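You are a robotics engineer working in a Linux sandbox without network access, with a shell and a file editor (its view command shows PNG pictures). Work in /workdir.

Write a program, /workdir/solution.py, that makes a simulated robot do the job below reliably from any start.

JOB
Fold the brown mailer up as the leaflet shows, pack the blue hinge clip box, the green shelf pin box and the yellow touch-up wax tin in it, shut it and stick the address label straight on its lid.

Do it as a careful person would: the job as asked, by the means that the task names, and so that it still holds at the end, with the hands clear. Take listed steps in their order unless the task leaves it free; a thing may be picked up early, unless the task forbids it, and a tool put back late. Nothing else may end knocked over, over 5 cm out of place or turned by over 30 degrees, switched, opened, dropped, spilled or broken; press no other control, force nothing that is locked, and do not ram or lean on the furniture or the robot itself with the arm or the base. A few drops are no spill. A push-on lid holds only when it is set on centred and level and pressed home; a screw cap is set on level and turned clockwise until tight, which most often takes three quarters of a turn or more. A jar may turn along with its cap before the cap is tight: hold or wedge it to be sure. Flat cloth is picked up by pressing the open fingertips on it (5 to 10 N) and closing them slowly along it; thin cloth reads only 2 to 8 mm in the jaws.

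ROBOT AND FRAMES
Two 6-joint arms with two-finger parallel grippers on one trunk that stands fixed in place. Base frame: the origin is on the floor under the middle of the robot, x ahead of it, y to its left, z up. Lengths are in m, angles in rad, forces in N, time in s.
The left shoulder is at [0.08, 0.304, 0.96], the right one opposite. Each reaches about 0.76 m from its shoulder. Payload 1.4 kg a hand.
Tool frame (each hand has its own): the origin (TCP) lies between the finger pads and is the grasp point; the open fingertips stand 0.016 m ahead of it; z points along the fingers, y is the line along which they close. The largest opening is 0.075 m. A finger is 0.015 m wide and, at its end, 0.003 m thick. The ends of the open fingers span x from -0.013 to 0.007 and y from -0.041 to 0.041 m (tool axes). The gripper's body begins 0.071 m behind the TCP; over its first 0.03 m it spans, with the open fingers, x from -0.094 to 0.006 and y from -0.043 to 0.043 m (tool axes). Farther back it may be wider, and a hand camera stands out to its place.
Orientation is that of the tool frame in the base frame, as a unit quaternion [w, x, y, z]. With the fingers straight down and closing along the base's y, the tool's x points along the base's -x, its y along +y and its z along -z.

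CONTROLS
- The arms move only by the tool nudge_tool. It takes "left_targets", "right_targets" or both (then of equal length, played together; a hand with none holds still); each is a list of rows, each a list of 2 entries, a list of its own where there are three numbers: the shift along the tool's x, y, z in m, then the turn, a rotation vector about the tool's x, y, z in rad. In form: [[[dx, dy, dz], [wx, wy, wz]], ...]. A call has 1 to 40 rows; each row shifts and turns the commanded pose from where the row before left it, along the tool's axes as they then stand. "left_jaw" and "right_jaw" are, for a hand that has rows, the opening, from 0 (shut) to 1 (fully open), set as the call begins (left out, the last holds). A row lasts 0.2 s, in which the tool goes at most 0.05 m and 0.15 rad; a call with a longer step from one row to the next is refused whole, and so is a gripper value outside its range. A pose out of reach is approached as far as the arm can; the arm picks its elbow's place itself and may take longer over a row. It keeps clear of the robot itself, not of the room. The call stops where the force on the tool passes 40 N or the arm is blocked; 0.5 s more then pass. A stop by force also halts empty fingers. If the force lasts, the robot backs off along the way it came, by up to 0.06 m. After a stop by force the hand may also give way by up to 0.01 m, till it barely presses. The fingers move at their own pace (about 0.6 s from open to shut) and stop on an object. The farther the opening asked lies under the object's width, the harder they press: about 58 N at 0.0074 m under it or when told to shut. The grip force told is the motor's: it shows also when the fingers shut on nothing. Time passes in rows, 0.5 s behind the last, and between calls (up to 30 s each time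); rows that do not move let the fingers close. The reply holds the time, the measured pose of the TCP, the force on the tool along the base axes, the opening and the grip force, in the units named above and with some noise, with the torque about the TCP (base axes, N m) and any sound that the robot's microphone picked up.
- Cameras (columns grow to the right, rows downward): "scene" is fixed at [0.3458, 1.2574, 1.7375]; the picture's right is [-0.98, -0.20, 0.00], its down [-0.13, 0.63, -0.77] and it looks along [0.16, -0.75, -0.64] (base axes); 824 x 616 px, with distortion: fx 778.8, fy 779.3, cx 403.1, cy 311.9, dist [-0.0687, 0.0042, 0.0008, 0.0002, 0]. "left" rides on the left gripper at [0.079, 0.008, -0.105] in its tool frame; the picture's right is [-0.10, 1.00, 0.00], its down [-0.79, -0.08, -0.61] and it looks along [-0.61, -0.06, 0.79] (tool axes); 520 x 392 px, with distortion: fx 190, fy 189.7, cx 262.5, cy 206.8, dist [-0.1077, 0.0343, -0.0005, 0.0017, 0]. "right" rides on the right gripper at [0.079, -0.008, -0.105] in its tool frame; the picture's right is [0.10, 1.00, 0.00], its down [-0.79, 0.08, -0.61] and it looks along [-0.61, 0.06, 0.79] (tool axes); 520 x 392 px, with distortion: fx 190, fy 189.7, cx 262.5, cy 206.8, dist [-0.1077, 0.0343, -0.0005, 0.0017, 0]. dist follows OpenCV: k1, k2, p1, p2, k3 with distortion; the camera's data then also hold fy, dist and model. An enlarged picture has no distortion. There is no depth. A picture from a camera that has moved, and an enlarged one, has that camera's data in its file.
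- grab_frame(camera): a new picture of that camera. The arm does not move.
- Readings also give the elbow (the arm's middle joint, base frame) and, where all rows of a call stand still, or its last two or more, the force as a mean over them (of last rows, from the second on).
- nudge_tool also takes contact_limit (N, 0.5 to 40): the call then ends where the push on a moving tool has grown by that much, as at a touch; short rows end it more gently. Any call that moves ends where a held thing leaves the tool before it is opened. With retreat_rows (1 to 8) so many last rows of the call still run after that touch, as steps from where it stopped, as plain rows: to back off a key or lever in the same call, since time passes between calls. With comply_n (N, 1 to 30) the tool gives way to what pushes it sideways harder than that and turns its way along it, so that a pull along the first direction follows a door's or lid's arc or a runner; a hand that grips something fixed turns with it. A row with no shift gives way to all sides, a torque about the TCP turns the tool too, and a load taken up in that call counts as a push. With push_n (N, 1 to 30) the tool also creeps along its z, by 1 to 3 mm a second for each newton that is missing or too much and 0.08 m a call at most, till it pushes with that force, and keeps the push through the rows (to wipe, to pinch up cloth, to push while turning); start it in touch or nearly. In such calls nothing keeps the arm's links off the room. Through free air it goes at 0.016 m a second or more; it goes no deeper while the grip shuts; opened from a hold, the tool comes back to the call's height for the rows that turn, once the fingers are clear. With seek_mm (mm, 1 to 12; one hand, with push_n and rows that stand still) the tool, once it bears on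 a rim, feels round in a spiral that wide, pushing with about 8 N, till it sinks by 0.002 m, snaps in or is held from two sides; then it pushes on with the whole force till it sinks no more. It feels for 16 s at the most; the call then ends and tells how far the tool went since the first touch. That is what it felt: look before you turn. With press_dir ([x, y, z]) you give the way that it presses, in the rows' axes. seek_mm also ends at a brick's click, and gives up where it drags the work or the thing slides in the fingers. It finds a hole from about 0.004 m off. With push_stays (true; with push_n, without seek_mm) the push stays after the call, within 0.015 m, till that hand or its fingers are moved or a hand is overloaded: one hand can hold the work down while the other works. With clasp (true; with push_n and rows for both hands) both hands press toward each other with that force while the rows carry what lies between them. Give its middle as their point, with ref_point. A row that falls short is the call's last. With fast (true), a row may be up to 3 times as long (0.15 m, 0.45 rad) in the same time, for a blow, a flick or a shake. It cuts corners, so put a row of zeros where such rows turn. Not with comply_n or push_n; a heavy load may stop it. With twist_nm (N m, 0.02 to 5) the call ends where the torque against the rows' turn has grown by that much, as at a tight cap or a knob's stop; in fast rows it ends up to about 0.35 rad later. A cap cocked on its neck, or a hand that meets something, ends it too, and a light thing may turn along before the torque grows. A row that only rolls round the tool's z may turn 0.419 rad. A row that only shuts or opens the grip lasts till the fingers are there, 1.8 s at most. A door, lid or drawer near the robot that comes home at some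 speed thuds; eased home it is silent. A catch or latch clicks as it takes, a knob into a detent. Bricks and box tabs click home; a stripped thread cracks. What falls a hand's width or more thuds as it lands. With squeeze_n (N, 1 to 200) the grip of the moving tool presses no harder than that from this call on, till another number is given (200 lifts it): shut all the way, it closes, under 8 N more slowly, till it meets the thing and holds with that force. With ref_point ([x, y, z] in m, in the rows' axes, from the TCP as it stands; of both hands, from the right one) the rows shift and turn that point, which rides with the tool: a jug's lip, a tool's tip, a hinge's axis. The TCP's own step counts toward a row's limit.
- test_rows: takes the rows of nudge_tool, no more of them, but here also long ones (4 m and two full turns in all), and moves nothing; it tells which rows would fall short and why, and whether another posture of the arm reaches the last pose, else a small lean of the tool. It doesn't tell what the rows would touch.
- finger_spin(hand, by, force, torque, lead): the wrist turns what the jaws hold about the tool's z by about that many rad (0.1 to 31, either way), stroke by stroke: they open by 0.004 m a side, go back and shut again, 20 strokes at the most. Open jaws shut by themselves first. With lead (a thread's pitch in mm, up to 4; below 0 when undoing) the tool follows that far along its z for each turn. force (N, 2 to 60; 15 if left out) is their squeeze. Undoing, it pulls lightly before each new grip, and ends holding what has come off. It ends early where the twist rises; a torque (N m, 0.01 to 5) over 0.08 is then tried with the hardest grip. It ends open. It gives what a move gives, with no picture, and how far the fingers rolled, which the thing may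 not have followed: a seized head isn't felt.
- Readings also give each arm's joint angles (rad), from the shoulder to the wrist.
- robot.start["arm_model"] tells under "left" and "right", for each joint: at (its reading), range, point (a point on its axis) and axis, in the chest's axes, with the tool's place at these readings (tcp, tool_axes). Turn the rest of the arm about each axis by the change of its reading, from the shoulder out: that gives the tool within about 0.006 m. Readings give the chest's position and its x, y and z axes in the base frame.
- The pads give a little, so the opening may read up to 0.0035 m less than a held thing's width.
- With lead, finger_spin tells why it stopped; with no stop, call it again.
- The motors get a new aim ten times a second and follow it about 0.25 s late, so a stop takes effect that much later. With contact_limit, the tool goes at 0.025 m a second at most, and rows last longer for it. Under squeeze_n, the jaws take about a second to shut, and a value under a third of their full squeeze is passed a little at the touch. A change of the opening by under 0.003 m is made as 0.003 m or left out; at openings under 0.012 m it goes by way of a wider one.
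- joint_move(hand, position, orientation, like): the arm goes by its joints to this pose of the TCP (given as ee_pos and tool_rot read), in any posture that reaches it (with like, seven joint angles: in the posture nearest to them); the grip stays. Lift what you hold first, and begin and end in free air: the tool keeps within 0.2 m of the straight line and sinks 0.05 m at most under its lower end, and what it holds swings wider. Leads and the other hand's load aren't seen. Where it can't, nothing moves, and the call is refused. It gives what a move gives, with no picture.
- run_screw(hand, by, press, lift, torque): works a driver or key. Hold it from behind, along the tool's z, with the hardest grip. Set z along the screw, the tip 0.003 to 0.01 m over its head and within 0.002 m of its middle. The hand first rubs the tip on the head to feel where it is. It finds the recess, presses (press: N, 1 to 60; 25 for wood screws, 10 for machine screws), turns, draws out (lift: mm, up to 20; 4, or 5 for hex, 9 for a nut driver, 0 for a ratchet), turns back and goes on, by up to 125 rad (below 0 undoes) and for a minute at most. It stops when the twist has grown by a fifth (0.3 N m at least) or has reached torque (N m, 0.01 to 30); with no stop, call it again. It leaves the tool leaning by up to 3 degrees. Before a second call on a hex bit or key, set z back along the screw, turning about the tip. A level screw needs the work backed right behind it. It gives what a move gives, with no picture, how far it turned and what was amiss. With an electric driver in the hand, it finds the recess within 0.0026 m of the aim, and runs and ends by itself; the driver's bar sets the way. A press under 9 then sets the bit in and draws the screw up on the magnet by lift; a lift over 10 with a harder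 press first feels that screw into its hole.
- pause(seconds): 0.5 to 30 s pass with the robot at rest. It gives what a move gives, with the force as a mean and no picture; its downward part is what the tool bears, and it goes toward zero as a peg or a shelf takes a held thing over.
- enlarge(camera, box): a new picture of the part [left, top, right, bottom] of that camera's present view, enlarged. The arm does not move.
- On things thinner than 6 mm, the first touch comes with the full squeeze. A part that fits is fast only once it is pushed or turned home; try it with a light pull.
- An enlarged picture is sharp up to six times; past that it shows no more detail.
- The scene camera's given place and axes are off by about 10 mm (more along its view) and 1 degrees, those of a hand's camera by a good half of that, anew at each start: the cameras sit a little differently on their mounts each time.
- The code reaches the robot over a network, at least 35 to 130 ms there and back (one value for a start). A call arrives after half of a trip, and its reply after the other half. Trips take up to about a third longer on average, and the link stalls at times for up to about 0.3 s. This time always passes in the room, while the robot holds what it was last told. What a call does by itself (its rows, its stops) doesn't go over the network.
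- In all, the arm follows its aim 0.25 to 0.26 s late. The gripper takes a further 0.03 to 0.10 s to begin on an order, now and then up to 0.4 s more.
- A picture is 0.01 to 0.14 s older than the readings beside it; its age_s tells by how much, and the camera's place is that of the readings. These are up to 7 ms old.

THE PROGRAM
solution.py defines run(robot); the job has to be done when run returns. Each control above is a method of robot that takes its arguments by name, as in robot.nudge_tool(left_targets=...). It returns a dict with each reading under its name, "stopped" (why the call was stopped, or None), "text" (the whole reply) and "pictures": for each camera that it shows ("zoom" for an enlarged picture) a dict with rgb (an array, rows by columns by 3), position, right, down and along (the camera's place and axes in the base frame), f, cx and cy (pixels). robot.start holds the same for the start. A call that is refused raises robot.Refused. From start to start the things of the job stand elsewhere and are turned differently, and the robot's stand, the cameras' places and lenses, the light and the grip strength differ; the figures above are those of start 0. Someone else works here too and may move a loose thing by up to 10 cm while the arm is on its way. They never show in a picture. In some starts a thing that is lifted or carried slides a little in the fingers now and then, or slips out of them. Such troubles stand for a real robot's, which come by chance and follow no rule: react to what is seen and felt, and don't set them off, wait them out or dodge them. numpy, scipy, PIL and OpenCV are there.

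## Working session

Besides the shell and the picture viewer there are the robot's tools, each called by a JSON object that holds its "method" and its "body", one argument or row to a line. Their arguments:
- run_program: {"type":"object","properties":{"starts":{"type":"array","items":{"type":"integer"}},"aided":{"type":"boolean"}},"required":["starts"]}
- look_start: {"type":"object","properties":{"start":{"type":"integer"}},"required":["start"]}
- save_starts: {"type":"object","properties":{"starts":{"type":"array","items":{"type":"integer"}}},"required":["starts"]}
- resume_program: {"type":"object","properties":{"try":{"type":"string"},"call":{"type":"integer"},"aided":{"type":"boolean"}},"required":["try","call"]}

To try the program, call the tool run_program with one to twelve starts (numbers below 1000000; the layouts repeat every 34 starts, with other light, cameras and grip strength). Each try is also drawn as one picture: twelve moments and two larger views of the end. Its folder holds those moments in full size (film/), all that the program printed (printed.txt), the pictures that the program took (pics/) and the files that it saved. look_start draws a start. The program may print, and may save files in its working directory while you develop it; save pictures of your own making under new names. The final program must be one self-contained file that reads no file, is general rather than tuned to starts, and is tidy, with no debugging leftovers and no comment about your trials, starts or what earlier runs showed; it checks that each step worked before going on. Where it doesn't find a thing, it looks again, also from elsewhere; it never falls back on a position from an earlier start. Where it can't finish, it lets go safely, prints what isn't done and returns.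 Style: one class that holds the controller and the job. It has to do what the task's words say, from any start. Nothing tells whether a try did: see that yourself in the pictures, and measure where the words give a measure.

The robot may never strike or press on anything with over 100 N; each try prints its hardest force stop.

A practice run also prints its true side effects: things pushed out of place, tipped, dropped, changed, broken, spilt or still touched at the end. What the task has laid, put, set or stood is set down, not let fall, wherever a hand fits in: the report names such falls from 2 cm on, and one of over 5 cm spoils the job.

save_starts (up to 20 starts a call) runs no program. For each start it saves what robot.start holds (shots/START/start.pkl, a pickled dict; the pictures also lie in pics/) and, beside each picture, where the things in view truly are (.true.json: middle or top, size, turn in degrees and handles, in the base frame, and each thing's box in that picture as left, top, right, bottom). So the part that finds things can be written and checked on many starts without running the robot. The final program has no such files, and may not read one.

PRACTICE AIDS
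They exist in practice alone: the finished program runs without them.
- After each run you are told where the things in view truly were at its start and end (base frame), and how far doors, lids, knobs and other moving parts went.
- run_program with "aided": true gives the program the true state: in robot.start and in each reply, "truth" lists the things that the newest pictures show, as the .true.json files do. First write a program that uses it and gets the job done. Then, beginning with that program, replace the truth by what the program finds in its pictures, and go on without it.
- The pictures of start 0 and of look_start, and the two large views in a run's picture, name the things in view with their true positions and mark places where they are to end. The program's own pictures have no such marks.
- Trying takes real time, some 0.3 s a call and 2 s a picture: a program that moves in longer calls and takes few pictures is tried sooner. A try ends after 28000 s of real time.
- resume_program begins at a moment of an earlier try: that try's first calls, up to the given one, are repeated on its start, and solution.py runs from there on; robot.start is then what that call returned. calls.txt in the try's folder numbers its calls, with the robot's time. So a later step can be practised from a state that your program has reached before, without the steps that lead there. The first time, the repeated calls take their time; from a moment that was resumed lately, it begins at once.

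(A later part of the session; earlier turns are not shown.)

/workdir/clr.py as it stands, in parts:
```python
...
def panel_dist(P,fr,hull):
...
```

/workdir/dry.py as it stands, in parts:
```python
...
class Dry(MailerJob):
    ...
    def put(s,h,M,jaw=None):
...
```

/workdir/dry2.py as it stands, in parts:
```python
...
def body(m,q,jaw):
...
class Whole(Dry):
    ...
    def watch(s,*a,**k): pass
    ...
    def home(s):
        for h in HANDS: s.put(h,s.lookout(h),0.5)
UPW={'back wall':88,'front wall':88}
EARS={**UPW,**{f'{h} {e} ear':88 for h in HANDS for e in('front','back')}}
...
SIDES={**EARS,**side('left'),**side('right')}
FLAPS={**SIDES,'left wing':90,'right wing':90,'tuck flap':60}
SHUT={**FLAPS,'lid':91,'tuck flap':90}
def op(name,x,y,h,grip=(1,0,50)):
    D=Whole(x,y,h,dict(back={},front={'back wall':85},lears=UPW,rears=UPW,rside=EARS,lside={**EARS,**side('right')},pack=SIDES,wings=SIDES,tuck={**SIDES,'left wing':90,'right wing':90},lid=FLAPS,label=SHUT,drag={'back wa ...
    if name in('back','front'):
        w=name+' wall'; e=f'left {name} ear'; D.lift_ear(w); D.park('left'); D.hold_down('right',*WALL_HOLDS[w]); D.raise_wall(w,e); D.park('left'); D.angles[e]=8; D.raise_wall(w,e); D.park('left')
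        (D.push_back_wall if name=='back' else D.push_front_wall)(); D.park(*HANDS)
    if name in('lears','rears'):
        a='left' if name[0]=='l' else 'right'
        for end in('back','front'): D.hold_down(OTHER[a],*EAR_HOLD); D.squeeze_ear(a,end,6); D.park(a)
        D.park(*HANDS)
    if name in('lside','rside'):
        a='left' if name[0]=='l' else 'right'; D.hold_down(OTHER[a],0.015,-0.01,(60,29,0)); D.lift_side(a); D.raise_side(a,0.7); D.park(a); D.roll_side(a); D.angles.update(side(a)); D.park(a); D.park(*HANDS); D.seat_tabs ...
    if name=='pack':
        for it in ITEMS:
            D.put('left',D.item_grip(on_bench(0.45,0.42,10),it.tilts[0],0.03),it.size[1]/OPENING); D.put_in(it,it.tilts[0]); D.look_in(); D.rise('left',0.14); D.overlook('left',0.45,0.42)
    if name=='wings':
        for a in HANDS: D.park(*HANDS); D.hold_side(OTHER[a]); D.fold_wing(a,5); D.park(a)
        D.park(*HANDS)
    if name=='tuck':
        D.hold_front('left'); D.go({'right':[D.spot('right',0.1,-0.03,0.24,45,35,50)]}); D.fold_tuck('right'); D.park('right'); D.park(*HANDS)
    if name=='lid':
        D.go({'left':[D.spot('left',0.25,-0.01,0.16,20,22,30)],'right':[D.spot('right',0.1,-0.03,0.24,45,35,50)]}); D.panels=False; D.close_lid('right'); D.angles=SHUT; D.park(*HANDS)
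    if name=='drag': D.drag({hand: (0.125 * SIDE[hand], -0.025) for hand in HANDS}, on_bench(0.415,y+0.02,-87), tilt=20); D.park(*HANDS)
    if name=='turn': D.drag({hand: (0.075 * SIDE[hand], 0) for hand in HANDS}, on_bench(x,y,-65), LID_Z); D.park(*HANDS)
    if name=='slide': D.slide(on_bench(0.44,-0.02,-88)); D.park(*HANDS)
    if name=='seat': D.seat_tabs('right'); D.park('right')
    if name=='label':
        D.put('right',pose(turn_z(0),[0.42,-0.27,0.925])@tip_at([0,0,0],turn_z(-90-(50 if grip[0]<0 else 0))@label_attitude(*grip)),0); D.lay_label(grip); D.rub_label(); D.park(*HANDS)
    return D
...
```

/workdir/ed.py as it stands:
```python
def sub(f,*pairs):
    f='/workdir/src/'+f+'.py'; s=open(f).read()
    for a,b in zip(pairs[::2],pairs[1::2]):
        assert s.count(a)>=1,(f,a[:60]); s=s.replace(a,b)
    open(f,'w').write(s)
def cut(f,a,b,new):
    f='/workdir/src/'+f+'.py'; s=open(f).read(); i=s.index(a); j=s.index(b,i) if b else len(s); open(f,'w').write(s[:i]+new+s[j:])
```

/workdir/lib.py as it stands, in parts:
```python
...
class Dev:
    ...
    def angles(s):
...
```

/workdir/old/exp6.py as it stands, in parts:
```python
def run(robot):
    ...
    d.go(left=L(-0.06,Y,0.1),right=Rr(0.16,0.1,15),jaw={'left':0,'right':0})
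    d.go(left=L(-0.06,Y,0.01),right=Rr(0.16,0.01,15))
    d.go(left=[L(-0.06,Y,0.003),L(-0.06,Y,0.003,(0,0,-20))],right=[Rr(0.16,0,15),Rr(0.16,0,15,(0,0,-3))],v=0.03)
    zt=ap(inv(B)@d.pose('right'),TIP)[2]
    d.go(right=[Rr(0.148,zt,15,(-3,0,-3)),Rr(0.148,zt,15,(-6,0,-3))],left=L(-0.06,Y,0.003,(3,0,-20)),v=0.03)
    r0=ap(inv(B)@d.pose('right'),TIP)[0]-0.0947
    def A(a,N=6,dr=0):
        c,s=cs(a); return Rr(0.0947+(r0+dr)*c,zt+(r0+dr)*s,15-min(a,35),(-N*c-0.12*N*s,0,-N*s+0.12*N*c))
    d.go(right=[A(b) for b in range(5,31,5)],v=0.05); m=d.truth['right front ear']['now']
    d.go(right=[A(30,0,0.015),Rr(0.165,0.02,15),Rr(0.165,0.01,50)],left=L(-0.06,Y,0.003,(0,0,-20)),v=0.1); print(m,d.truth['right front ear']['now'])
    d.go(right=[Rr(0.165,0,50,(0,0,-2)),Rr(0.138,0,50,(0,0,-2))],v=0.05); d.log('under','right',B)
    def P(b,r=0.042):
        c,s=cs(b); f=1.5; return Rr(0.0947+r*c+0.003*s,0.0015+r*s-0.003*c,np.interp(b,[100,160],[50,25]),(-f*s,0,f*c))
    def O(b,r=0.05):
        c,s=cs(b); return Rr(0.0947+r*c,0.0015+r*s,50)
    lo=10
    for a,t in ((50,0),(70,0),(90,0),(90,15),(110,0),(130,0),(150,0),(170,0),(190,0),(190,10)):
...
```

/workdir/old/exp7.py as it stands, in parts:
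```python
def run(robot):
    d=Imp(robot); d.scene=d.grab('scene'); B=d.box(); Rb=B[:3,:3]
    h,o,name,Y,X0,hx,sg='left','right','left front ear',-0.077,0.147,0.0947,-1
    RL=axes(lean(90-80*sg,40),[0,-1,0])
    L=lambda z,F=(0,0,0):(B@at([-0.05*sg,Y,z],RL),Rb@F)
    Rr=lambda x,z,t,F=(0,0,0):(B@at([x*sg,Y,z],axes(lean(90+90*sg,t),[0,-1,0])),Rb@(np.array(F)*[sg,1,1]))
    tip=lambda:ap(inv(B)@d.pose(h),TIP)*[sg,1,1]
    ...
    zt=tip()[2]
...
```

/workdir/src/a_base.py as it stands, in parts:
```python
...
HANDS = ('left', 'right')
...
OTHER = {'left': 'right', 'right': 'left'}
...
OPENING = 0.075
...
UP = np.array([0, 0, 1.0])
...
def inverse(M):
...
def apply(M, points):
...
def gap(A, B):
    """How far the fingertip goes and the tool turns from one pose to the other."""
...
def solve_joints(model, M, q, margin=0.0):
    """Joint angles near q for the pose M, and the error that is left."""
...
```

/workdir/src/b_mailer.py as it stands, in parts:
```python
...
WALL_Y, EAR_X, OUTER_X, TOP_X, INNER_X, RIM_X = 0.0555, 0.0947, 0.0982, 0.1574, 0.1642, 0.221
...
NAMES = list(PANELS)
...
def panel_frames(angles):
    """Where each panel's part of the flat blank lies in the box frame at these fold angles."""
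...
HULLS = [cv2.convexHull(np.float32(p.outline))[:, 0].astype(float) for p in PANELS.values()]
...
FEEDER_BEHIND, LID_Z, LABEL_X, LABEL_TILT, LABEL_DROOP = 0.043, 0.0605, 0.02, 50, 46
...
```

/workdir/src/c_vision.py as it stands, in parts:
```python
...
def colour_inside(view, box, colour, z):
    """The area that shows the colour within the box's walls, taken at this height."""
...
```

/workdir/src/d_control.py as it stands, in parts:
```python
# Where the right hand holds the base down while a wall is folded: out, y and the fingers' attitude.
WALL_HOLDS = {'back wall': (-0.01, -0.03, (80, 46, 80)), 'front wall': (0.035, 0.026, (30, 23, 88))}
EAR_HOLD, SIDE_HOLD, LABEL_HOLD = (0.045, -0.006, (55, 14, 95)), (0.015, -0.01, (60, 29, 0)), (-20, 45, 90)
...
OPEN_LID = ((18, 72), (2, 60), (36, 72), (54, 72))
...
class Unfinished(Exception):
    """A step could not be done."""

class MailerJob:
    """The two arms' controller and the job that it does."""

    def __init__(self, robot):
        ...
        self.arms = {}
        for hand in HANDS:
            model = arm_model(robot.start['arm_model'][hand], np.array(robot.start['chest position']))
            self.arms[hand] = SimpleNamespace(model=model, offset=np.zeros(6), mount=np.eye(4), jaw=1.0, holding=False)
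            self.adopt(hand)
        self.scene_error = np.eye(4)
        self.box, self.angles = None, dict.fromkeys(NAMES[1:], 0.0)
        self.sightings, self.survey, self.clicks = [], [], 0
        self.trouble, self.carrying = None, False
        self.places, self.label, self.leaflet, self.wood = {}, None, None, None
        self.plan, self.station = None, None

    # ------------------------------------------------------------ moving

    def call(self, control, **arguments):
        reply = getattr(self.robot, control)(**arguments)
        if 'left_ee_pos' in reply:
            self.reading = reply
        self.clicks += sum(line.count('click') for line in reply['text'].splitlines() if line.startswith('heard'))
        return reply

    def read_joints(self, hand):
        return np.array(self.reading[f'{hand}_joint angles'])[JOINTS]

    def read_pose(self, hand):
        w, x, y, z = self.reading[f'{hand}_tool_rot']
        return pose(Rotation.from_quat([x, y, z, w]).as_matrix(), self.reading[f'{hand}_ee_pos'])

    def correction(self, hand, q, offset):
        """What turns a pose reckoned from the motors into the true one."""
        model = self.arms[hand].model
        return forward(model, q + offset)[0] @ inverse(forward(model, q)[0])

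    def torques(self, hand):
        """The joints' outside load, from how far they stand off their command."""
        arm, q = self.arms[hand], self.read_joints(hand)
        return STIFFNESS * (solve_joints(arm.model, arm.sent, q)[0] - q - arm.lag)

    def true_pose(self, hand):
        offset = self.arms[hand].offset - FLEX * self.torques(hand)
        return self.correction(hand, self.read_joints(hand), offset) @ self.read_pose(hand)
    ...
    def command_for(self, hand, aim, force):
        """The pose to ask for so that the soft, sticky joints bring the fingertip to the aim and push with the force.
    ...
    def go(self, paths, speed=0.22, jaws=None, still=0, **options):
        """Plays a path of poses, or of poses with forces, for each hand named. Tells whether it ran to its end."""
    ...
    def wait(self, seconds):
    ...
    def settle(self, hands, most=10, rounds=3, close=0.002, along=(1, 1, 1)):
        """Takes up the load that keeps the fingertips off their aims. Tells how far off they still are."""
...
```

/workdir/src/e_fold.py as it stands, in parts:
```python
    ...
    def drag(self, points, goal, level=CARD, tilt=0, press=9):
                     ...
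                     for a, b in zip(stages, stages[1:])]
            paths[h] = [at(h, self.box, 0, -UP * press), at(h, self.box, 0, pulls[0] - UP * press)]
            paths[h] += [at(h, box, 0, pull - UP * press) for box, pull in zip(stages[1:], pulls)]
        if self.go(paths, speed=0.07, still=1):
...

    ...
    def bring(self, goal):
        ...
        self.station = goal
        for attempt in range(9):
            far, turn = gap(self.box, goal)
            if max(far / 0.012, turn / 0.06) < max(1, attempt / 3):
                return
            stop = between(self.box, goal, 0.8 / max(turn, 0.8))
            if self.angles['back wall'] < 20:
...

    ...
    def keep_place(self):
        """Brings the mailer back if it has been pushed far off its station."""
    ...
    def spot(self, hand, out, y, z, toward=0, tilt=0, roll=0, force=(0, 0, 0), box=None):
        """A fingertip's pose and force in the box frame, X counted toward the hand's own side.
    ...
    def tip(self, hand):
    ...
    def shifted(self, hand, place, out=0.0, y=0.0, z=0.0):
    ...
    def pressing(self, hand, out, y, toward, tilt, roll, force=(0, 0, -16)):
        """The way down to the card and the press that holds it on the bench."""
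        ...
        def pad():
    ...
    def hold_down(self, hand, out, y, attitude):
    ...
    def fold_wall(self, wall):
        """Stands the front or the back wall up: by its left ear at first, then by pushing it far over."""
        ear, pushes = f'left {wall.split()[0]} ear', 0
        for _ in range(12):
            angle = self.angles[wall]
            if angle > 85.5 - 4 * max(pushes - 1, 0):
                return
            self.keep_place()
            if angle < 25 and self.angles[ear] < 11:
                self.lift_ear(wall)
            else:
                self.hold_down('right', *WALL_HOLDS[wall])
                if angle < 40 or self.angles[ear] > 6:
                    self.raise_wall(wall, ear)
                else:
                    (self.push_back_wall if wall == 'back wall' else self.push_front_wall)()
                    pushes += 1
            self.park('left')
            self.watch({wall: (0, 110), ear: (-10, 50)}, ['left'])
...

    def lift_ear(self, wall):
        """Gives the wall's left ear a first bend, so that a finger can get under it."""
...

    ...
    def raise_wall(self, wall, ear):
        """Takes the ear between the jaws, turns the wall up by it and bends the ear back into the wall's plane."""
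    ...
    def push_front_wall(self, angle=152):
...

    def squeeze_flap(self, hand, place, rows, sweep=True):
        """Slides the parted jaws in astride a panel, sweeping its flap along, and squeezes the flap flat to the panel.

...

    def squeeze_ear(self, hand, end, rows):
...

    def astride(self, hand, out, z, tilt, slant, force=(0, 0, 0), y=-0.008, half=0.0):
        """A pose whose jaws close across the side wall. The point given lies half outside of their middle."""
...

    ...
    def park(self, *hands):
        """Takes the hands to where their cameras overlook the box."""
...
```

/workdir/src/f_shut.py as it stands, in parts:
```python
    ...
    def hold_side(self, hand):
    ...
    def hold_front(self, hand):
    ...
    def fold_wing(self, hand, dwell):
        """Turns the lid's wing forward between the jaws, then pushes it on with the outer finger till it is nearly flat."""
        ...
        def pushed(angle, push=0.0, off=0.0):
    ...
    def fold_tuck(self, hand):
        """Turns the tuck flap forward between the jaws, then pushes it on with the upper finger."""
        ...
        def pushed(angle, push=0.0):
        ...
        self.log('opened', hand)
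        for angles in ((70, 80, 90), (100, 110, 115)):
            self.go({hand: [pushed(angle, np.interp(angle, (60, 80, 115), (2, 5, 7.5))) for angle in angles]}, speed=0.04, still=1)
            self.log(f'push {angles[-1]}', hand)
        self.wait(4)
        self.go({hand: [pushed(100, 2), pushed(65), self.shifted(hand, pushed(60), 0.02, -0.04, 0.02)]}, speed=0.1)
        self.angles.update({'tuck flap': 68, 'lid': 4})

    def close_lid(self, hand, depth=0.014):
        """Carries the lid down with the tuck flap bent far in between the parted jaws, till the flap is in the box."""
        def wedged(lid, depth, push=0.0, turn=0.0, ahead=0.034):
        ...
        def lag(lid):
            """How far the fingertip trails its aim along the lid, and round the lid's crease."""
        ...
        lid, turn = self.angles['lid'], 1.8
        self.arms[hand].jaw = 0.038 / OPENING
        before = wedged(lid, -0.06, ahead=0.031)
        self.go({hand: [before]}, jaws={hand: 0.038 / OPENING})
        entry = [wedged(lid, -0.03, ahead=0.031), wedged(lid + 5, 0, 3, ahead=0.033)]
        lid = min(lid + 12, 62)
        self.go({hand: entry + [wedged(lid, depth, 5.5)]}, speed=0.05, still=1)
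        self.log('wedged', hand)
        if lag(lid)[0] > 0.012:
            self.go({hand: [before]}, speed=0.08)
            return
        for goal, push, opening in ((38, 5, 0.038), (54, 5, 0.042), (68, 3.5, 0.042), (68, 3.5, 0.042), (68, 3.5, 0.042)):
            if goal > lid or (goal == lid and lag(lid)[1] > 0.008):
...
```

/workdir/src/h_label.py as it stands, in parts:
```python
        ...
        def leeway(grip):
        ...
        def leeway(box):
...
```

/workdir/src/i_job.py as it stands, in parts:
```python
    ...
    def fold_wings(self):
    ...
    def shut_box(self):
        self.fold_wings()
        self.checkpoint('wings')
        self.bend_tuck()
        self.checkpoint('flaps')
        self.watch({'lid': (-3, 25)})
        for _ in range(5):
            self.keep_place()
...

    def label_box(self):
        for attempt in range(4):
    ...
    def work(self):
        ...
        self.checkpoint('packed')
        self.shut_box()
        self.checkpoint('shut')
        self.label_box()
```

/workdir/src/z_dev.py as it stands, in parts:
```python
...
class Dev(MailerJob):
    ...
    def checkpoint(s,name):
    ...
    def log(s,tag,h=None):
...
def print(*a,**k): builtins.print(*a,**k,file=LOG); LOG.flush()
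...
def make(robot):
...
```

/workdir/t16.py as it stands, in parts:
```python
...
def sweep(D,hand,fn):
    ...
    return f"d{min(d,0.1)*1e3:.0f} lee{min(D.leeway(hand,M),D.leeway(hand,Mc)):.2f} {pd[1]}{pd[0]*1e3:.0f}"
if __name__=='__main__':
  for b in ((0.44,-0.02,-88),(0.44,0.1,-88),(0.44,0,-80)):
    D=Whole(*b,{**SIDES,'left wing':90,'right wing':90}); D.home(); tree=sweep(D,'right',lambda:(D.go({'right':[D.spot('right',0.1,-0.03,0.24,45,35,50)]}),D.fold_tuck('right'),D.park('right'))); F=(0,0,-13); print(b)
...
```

```bash
cd /workdir && python3 - <<'E'
from ed import *
sub('d_control',"class MailerJob:","""def tries(count, done, failure):
    \"\"\"Counts the tries at a step till it is done.\"\"\"
    for attempt in range(count):
        if done():
            return
        yield attempt
    if not done():
        raise Unfinished(failure)


class MailerJob:""")
cut('e_fold',"    def squeeze_flap(","    def astride(",'''    def squeeze_ear(self, hand, end, attempt):
        """Slides the parted jaws in astride the wall, sweeping its ear along, and squeezes the ear flat to the wall."""
        name, way, opening, inside = f'{hand} {end} ear', 1 if end == 'back' else -1, 0.042, 0.008
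        wall = WALL_Y + 0.026 / np.tan(np.radians(self.angles[f'{end} wall']))

        def at(past, across, push=0.0):
            return self.spot(hand, EAR_X - past, way * (wall - across), 0.026, 0, *((44, -87) if way > 0 else (38, -82)),
                             (-push, 0, 0))
        first = -0.028 - 0.004 * attempt - opening / 2 if self.angles[name] < 40 else 0
        self.go({hand: [self.shifted(hand, at(-0.06, first), z=z) for z in (0.06, 0.009)]}, jaws={hand: opening / OPENING})
        self.go({hand: [at(*u) for u in ((-0.039, first), (-0.036, 0), (-0.025, inside - 0.002, 1), (0, inside - 0.002, 2.5),
                                         (0.015, inside, 3))]}, speed=0.06, still=1)
        self.settle([hand], 6, close=0.003)
        self.log('deep', hand)
        if self.tip(hand)[0] < EAR_X - 0.009:
            self.go({hand: [at(0.015, 0.004, 1.5)]}, speed=0.02, jaws={hand: 0}, still=6 + 8 * attempt, squeeze_n=15)
        self.log(f'shut {self.reading[hand + "_gripper_width"]}', hand)
        out = [at(past, inside) for past in (0.005, -0.035, -0.055)]
        self.go({hand: out[:2] + [self.shifted(hand, out[2], z=z) for z in (0.034, 0.07)]}, speed=0.1,
                jaws={hand: opening / OPENING}, squeeze_n=200)
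        self.angles[name] = 86

    def fold_ears(self, hand):
        for end in ('back', 'front'):
            name = f'{hand} {end} ear'
            for attempt in tries(5, lambda: self.angles[name] > 77, f'the {name} does not stay in'):
                self.keep_place()
                self.hold_down(OTHER[hand], *EAR_HOLD)
                self.squeeze_ear(hand, end, attempt)
                self.park(hand)
                self.watch({name: (-20, 120), f'{end} wall': (50, 100)}, [hand])
        self.park(*HANDS)

''')
cut('e_fold',"        ear, pushes = f'left","    def lift_ear(",'''        ear, pushes = f'left {wall.split()[0]} ear', 0
        for _ in tries(12, lambda: self.angles[wall] > 85.5 - 4 * max(pushes - 1, 0), f'the {wall} does not stand'):
            self.keep_place()
            if self.angles[wall] < 25 and self.angles[ear] < 11:
                self.lift_ear(wall)
            else:
                self.hold_down('right', *WALL_HOLDS[wall])
                if self.angles[wall] < 40 or self.angles[ear] > 6:
                    self.raise_wall(wall, ear)
                else:
                    (self.push_back_wall if wall == 'back wall' else self.push_front_wall)()
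                    pushes += 1
            self.park('left')
            self.watch({wall: (0, 110), ear: (-10, 50)}, ['left'])

''')
sub('e_fold',"""        for attempt in range(9):
            far, turn = gap(self.box, goal)
            if max(far / 0.012, turn / 0.06) < max(1, attempt / 3):
                return
""","""        for attempt in range(16):
            far, turn = gap(self.box, goal)
            if max(far / 0.012, turn / 0.06) < max(1, attempt / 6):
                return
""","""            paths[h] = [at(h, self.box, 0, -UP * press), at(h, self.box, 0, pulls[0] - UP * press)]
""","""            paths[h] = [at(h, self.box, 0, force) for force in (0 * UP, -UP, -2 * UP, -press * UP, pulls[0] - press * UP)]
""")
sub('f_shut',"""        for angles in ((70, 80, 90), (100, 110, 115)):
            self.go({hand: [pushed(angle, np.interp(angle, (60, 80, 115), (2, 5, 7.5))) for angle in angles]}, speed=0.04, still=1)
            self.log(f'push {angles[-1]}', hand)
        self.wait(4)
        self.go({hand: [pushed(100, 2), pushed(65),""","""        for angles in ((70, 80, 90), (100, 105), (110, 115)):
            self.go({hand: [pushed(angle, np.interp(angle, (60, 80, 115), (2, 5, 7.5))) for angle in angles]}, speed=0.04, still=1)
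            self.log(f'push {angles[-1]}', hand)
            if self.tip(hand)[2] < 0.152:
                break
        self.wait(5)
        self.go({hand: [pushed(angles[-1] - 12, 2), pushed(65),""",
"def close_lid(self, hand, depth=0.014):","def close_lid(self, hand, lead, depth=0.014):",
"""        self.arms[hand].jaw = 0.038 / OPENING
        before = wedged(lid, -0.06, ahead=0.031)
        self.go({hand: [before]}, jaws={hand: 0.038 / OPENING})
        entry = [wedged(lid, -0.03, ahead=0.031), wedged(lid + 5, 0, 3, ahead=0.033)]
        lid = min(lid + 12, 62)
        self.go({hand: entry + [wedged(lid, depth, 5.5)]}, speed=0.05, still=1)
        self.log('wedged', hand)
        if lag(lid)[0] > 0.012:
            self.go({hand: [before]}, speed=0.08)
            return
""","""        self.arms[hand].jaw = 0.05 / OPENING
        before = wedged(lid, -0.06, ahead=0.031)
        self.go({hand: [before]}, jaws={hand: 0.05 / OPENING})
        self.go({hand: [wedged(lid, -0.03, ahead=0.031), wedged(lid + lead, 0, 3, ahead=0.033), wedged(lid + lead, depth + 0.003, 5.5)]},
                speed=0.05, still=1)
        self.log('entered', hand)
        if lag(lid)[0] > 0.012:
            self.go({hand: [before]}, speed=0.08)
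            return
        lid, self.arms[hand].jaw = min(lid + 12, 62), 0.038 / OPENING
        self.go({hand: [wedged(lid, depth, 5.5)]}, speed=0.04, jaws={hand: 0.038 / OPENING}, still=1)
        self.log('wedged', hand)
""")
cut('i_job',"        for hand in HANDS:\n            name = f'{hand} wing'","    def label_box(",'''        for hand in HANDS:
            name = f'{hand} wing'
            for attempt in tries(5, lambda: self.angles[name] > 84, f'the {name} does not stay in'):
                if self.arms[hand].holding:
                    self.park(hand)
                    self.watch()
                self.keep_place()
                self.hold_side(OTHER[hand])
                self.fold_wing(hand, 6 + 3 * attempt)
                self.park(hand)
                self.watch({name: (-40, 130), 'lid': (-3, 25)}, [hand])
        self.park(*HANDS)
        self.watch()

    def bend_tuck(self):
        for _ in tries(4, lambda: self.angles['tuck flap'] > 48, 'the tuck flap does not stay in'):
            self.keep_place()
            self.hold_front('left')
            self.go({'right': [self.spot('right', 0.1, -0.03, 0.24, 45, 35, 50)]})
            self.fold_tuck('right')
            self.park('right')
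            self.watch({'tuck flap': (0, 100), 'lid': (-3, 25)}, ['right'])
        self.park(*HANDS)
        self.watch({'lid': (-3, 25)})

    def shut_lid(self):
        for attempt in tries(6, lambda: self.angles['lid'] > 86, 'the lid is not shut'):
            self.keep_place()
            self.go({'left': [self.spot('left', 0.25, -0.01, 0.16, 20, 22, 30)],
                     'right': [self.spot('right', 0.1, -0.03, 0.24, 45, 35, 50)]})
            self.close_lid('right', (5, 2, 8)[attempt % 3])
            self.park(*HANDS)
            still_open = any(colour_inside(view, self.box, colour, LID_Z) > 4.5e-4
                             for view in map(self.look, HANDS) for colour in ('blue', 'green'))
            states = OPEN_LID if still_open else ((91, 90), (72, 100), *OPEN_LID[2:])
            self.watch(guesses=[{'lid': lid, 'tuck flap': tuck} for lid, tuck in states])
        self.angles.update({'lid': 91, 'tuck flap': 90})

''')
sub('i_job',"        self.shut_box()\n","        self.fold_wings()\n        self.checkpoint('wings')\n        self.bend_tuck()\n        self.checkpoint('flaps')\n        self.shut_lid()\n")
E
sed -i "s/D.squeeze_ear(a,end,6)/D.squeeze_ear(a,end,0)/; s/D.close_lid('right')/D.close_lid('right',5)/" dry2.py
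cat > t20.py <<'E'
exec(open('t16.py').read().split("if __name__=='__main__':\n  for b")[0])
from multiprocessing import Pool
S=[]
for b in ((0.415,-0.02,-88),(0.415,0.14,-77)):
    D=Whole(*b,{'back wall':88}); D.home(); w='front wall'; e='left front ear'
    tree=sweep(D,'left',lambda:(D.raise_wall(w,e),D.park('left'),D.push_front_wall(),D.park('left'))); S.append((D,tree))
def one(u):
    out,y,*att=u; r=[]
    for D,tree in S:
        M,F=D.pressing('right',out,y,*att)[-1]; a=D.arms['right']; D.put('right',M,0); Mc=D.command_for('right',M,np.pad(F,(0,3))); D.rec={h:[] for h in HANDS}
        B=body(a.model,a.q,0); C=body(a.model,solve_joints(a.model,Mc,a.q)[0],0)
        d=min(tree.query(P,distance_upper_bound=0.1)[0].min() for P in [*B.values(),*C.values()]); o=[]
        for fw in (90,120,150):
            fr=panel_frames({'back wall':89,'front wall':fw})
            o+=[(panel_dist(apply(inverse(D.box),P),fr[n],h),k+'-'+SH(n)) for k,P in B.items() for n,h in zip(NAMES,HULLS) if n in(('front wall','right front ear')+(('lid','tuck flap','back wall','right wing') if fw==90 else ())) ]
        r.append((min(d-0.006,min(o)[0],0.1*D.leeway('right',Mc)),f'd{d*1e3:.0f} {min(o)[1]}{min(o)[0]*1e3:.0f} lee{D.leeway("right",Mc):.2f}'))
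    return min(r)[0],u,[x[1] for x in r]
U=[(0.035,0.026,30,23,88)]+[(out,y,t,tl,r) for out in (0.035,0.05) for y in (0.012,0.02,0.028) for t in (20,35,50) for tl in (20,28,36) for r in (75,90,105)]
with Pool(2) as p: R=p.map(one,U)
print(R[0])
for r in sorted(R)[::-1][:8]: print(r)
E
time python3 t20.py
```

```text
(np.float64(0.0005628241811856316), (0.035, 0.026, 30, 23, 88), ['d7 palm-lid1 lee1.00', 'd7 palm-lid1 lee0.38'])
(np.float64(0.005084079214145564), (0.05, 0.028, 35, 28, 90), ['d23 palm-rw5 lee0.92', 'd22 palm-rw5 lee0.67'])
(np.float64(0.00465102091699917), (0.05, 0.02, 35, 20, 90), ['d12 fin-fw5 lee0.96', 'd12 fin-fw5 lee0.44'])
(np.float64(0.003975309794101833), (0.05, 0.02, 20, 28, 105), ['d29 palm-lid4 lee0.64', 'd27 palm-lid4 lee0.68'])
(np.float64(0.0035305920016046595), (0.035, 0.02, 20, 28, 105), ['d20 palm-fw4 lee0.68', 'd18 palm-fw4 lee0.62'])
(np.float64(0.003324067356969367), (0.035, 0.02, 20, 28, 90), ['d15 palm-lid3 lee0.94', 'd14 palm-lid3 lee0.53'])
(np.float64(0.003320511355474304), (0.05, 0.02, 20, 28, 90), ['d27 palm-rw3 lee0.90', 'd25 palm-rw3 lee0.59'])
(np.float64(0.0028314195558242204), (0.05, 0.028, 50, 28, 90), ['d15 fin-fw3 lee0.90', 'd11 fin-fw3 lee0.72'])
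(np.float64(0.0024622960641482363), (0.05, 0.028, 50, 20, 90), ['d10 palm-lid5 lee0.98', 'd8 palm-lid5 lee0.42'])
real	0m34.562s
user	1m4.295s
sys	0m0.191s
```

```bash
cd /workdir && python3 - <<'E'
from ed import *
sub('d_control',"(0.035, 0.026, (30, 23, 88))","(0.045, 0.023, (35, 26, 90))")
E
python3 dry2.py front,.415,.135,-77 front,.415,-.02,-88 lears,.415,.03,-85 rears,.42,.1,-87 lid,.44,-.02,-88
cat > e2.py <<'E'
def run(robot):
    d=make(robot)
    def f():
        d.bend_tuck(); d.checkpoint('flaps'); d.shut_lid(); d.checkpoint('shut'); d.label_box()
    attempt(d,f)
E
./mk e2.py 80_14 wings
```

```text
front,.415,.135,-77
   lift_rim: Lfin/Rfin=17 Lfin/Rpalm=13 Lpalm/Rpalm=22
   overbend<push_front_wall: Lfin/Rpalm=16
   push_front_wall: Lfin/Rpalm=19
front,.415,-.02,-88
   lift_rim: Lfin/Rfin=17 Lfin/Rpalm=13 Lpalm/Rpalm=22
   raise_wall: llim5=1 lIK=-4
   overbend<push_front_wall: Lfin/Rpalm=16
   push_front_wall: Lfin/Rpalm=19
lears,.415,.03,-85
   squeeze_ear: lpalm-lw=3
rears,.42,.1,-87
   squeeze_ear: rpalm-rw=3
lid,.44,-.02,-88
resume 080_start14 call 536
```

{"method": "resume_program", "body": {
  "try": "080_start14",
  "call": 536,
  "aided": true
}}

```text
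start 14: the program ran to its end; ended at 1093 s after 78 calls; force stops 1, the hardest at 40 N; side effects: none; picture: runs/081_start14/film.png
truly, at the start (base frame, m): brown mailer middle [0.446, 0.123, 0.741], turned -95.0 degrees; blue hinge clip box middle [0.427, 0.548, 0.749], turned 131.0 degrees; brown mailer inside top [0.45, 0.123, 0.743], turned -95.0 degrees; green shelf pin box middle [0.539, 0.379, 0.748], turned -59.0 degrees; yellow touch-up wax tin middle [0.693, 0.381, 0.748], turned 156.0 degrees; address label middle [0.41, -0.239, 0.815], turned -106.0 degrees; brown mailer left front ear middle [0.373, 0.249, 0.741], turned to -0.0 degrees (shut 90.0, open 0.0); brown mailer right front ear middle [0.352, 0.012, 0.741], turned to -0.0 degrees (shut 90.0, open 0.0); brown mailer left wall top middle [0.46, 0.283, 0.741], turned to 0.0 degrees (shut 90.0, open 0.0); brown mailer left inner wall middle [0.462, 0.316, 0.741], turned to 0.0 degrees (shut 90.0, open 0.0); brown mailer left outer wall middle [0.457, 0.251, 0.741], turned to -0.0 degrees (shut 90.0, open 0.0); brown mailer front wall middle [0.361, 0.131, 0.741], turned to 0.0 degrees (shut 90.0, open 0.0); brown mailer right outer wall middle [0.434, -0.004, 0.741], turned to -0.0 degrees (shut 90.0, open 0.0); brown mailer right wall top middle [0.431, -0.037, 0.741], turned to 0.0 degrees (shut 90.0, open 0.0); brown mailer right inner wall middle [0.429, -0.069, 0.741], turned to 0.0 degrees (shut 90.0, open 0.0); brown mailer left back ear middle [0.539, 0.235, 0.741], turned to 0.0 degrees (shut 90.0, open 0.0)
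truly, at the end (base frame, m): address label middle [0.454, -0.006, 0.801], turned -88.0 degrees; label feeder middle [0.451, -0.251, 0.777], turned -105.0 degrees; brown mailer left wall top middle [0.443, 0.111, 0.801], turned to 81.4 degrees (shut 90.0, open 0.0); brown mailer right wall top middle [0.453, -0.079, 0.801], turned to 80.6 degrees (shut 90.0, open 0.0); brown mailer left outer wall middle [0.443, 0.114, 0.771], turned to 89.6 degrees (shut 90.0, open 0.0); brown mailer left inner wall middle [0.443, 0.107, 0.773], turned to 97.8 degrees (shut 90.0, open 0.0); brown mailer right outer wall middle [0.454, -0.082, 0.771], turned to 89.6 degrees (shut 90.0, open 0.0); brown mailer right inner wall middle [0.453, -0.075, 0.773], turned to 98.6 degrees (shut 90.0, open 0.0); brown mailer lid middle [0.449, 0.016, 0.798], turned to 91.2 degrees (shut 90.0, open 0.0); brown mailer front wall middle [0.392, 0.013, 0.771], turned to 89.2 degrees (shut 90.0, open 0.0)
truly, parts that move: brown mailer left front ear turns from 90 (shut) to 0 (open) degrees: -0 at the start, -31.5 to 172 on the way, 89.5 at the end; brown mailer right front ear turns from 90 (shut) to 0 (open) degrees: -0 at the start, -31.1 to 172 on the way, 89.5 at the end; brown mailer left wall top turns from 90 (shut) to 0 (open) degrees: 0 at the start, 0 to 91.8 on the way, 81.4 at the end; brown mailer left inner wall turns from 90 (shut) to 0 (open) degrees: 0 at the start, -0.1 to 110 on the way, 97.8 at the end; brown mailer left outer wall turns from 90 (shut) to 0 (open) degrees: -0 at the start, -0 to 90.4 on the way, 89.6 at the end; brown mailer front wall turns from 90 (shut) to 0 (open) degrees: 0 at the start, 0 to 147.6 on the way, 89.2 at the end; brown mailer right outer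 wall turns from 90 (shut) to 0 (open) degrees: -0 at the start, -0 to 90.8 on the way, 89.6 at the end; brown mailer right wall top turns from 90 (shut) to 0 (open) degrees: 0 at the start, 0 to 91 on the way, 80.6 at the end
ok 614
```

```bash
cd /workdir && ls && wc -l src/*.py && cat mk && cat e1.py e2.py
```

```text
__pycache__
bm.py
clr.py
dry.py
dry2.py
dv.py
dv2.py
dv3.py
e1.py
e2.py
e3.py
ed.py
fp.py
geo.py
jumps.py
keep2.pkl
last
lay.py
lay2.py
leaf.pkl
lib.py
mk
mont.py
old
opt.py
pics
reach.pkl
runs
shots
solution.py
src
src_bak_0913
start0
t1.py
t10.py
t11.py
t12.py
t13.py
t14.py
t15.py
t16.py
t17.py
t18.py
t19.py
t2.py
t20.py
t21.py
t3.py
t3b.py
t3c.py
t4.py
t5.py
t6.py
t7.py
t8.py
t9.py
v
vis.py
   152 src/a_base.py
   155 src/b_mailer.py
   398 src/c_vision.py
    68 src/c_zplan.py
   347 src/d_control.py
   419 src/e_fold.py
   149 src/f_shut.py
   224 src/g_pack.py
    81 src/h_label.py
   181 src/i_job.py
    90 src/z_dev.py
  2264 total
#!/usr/bin/env python3
# ./mk exp.py [RUN_START CHECKPOINT]   e.g. 78_3 shut
import sys,glob,pickle,base64,zlib,py_compile
src=''.join(open(f).read() for f in sorted(glob.glob('/workdir/src/[a-x]_*.py')))+open('/workdir/src/z_dev.py').read()
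ck=None
if len(sys.argv)>2:
    r,_,s=sys.argv[2].partition('_')
    d=glob.glob(f'/workdir/runs/{int(r):03d}_'+(f'start{s}' if s else '*'))[0]; f=glob.glob(f'{d}/**/ck_{sys.argv[3]}.pkl',recursive=True)[0]; b=open(f,'rb').read()
    ck=base64.b64encode(zlib.compress(b)).decode(); print('resume',d.split('/')[-1],'call',pickle.loads(b)['n'])
open('/workdir/solution.py','w').write(src+f'CK={ck!r}\n'+open(sys.argv[1]).read()); py_compile.compile('/workdir/solution.py',doraise=True)
def run(robot):
    d=make(robot); attempt(d,d.work)
def run(robot):
    d=make(robot)
    def f():
        d.bend_tuck(); d.checkpoint('flaps'); d.shut_lid(); d.checkpoint('shut'); d.label_box()
    attempt(d,f)
```

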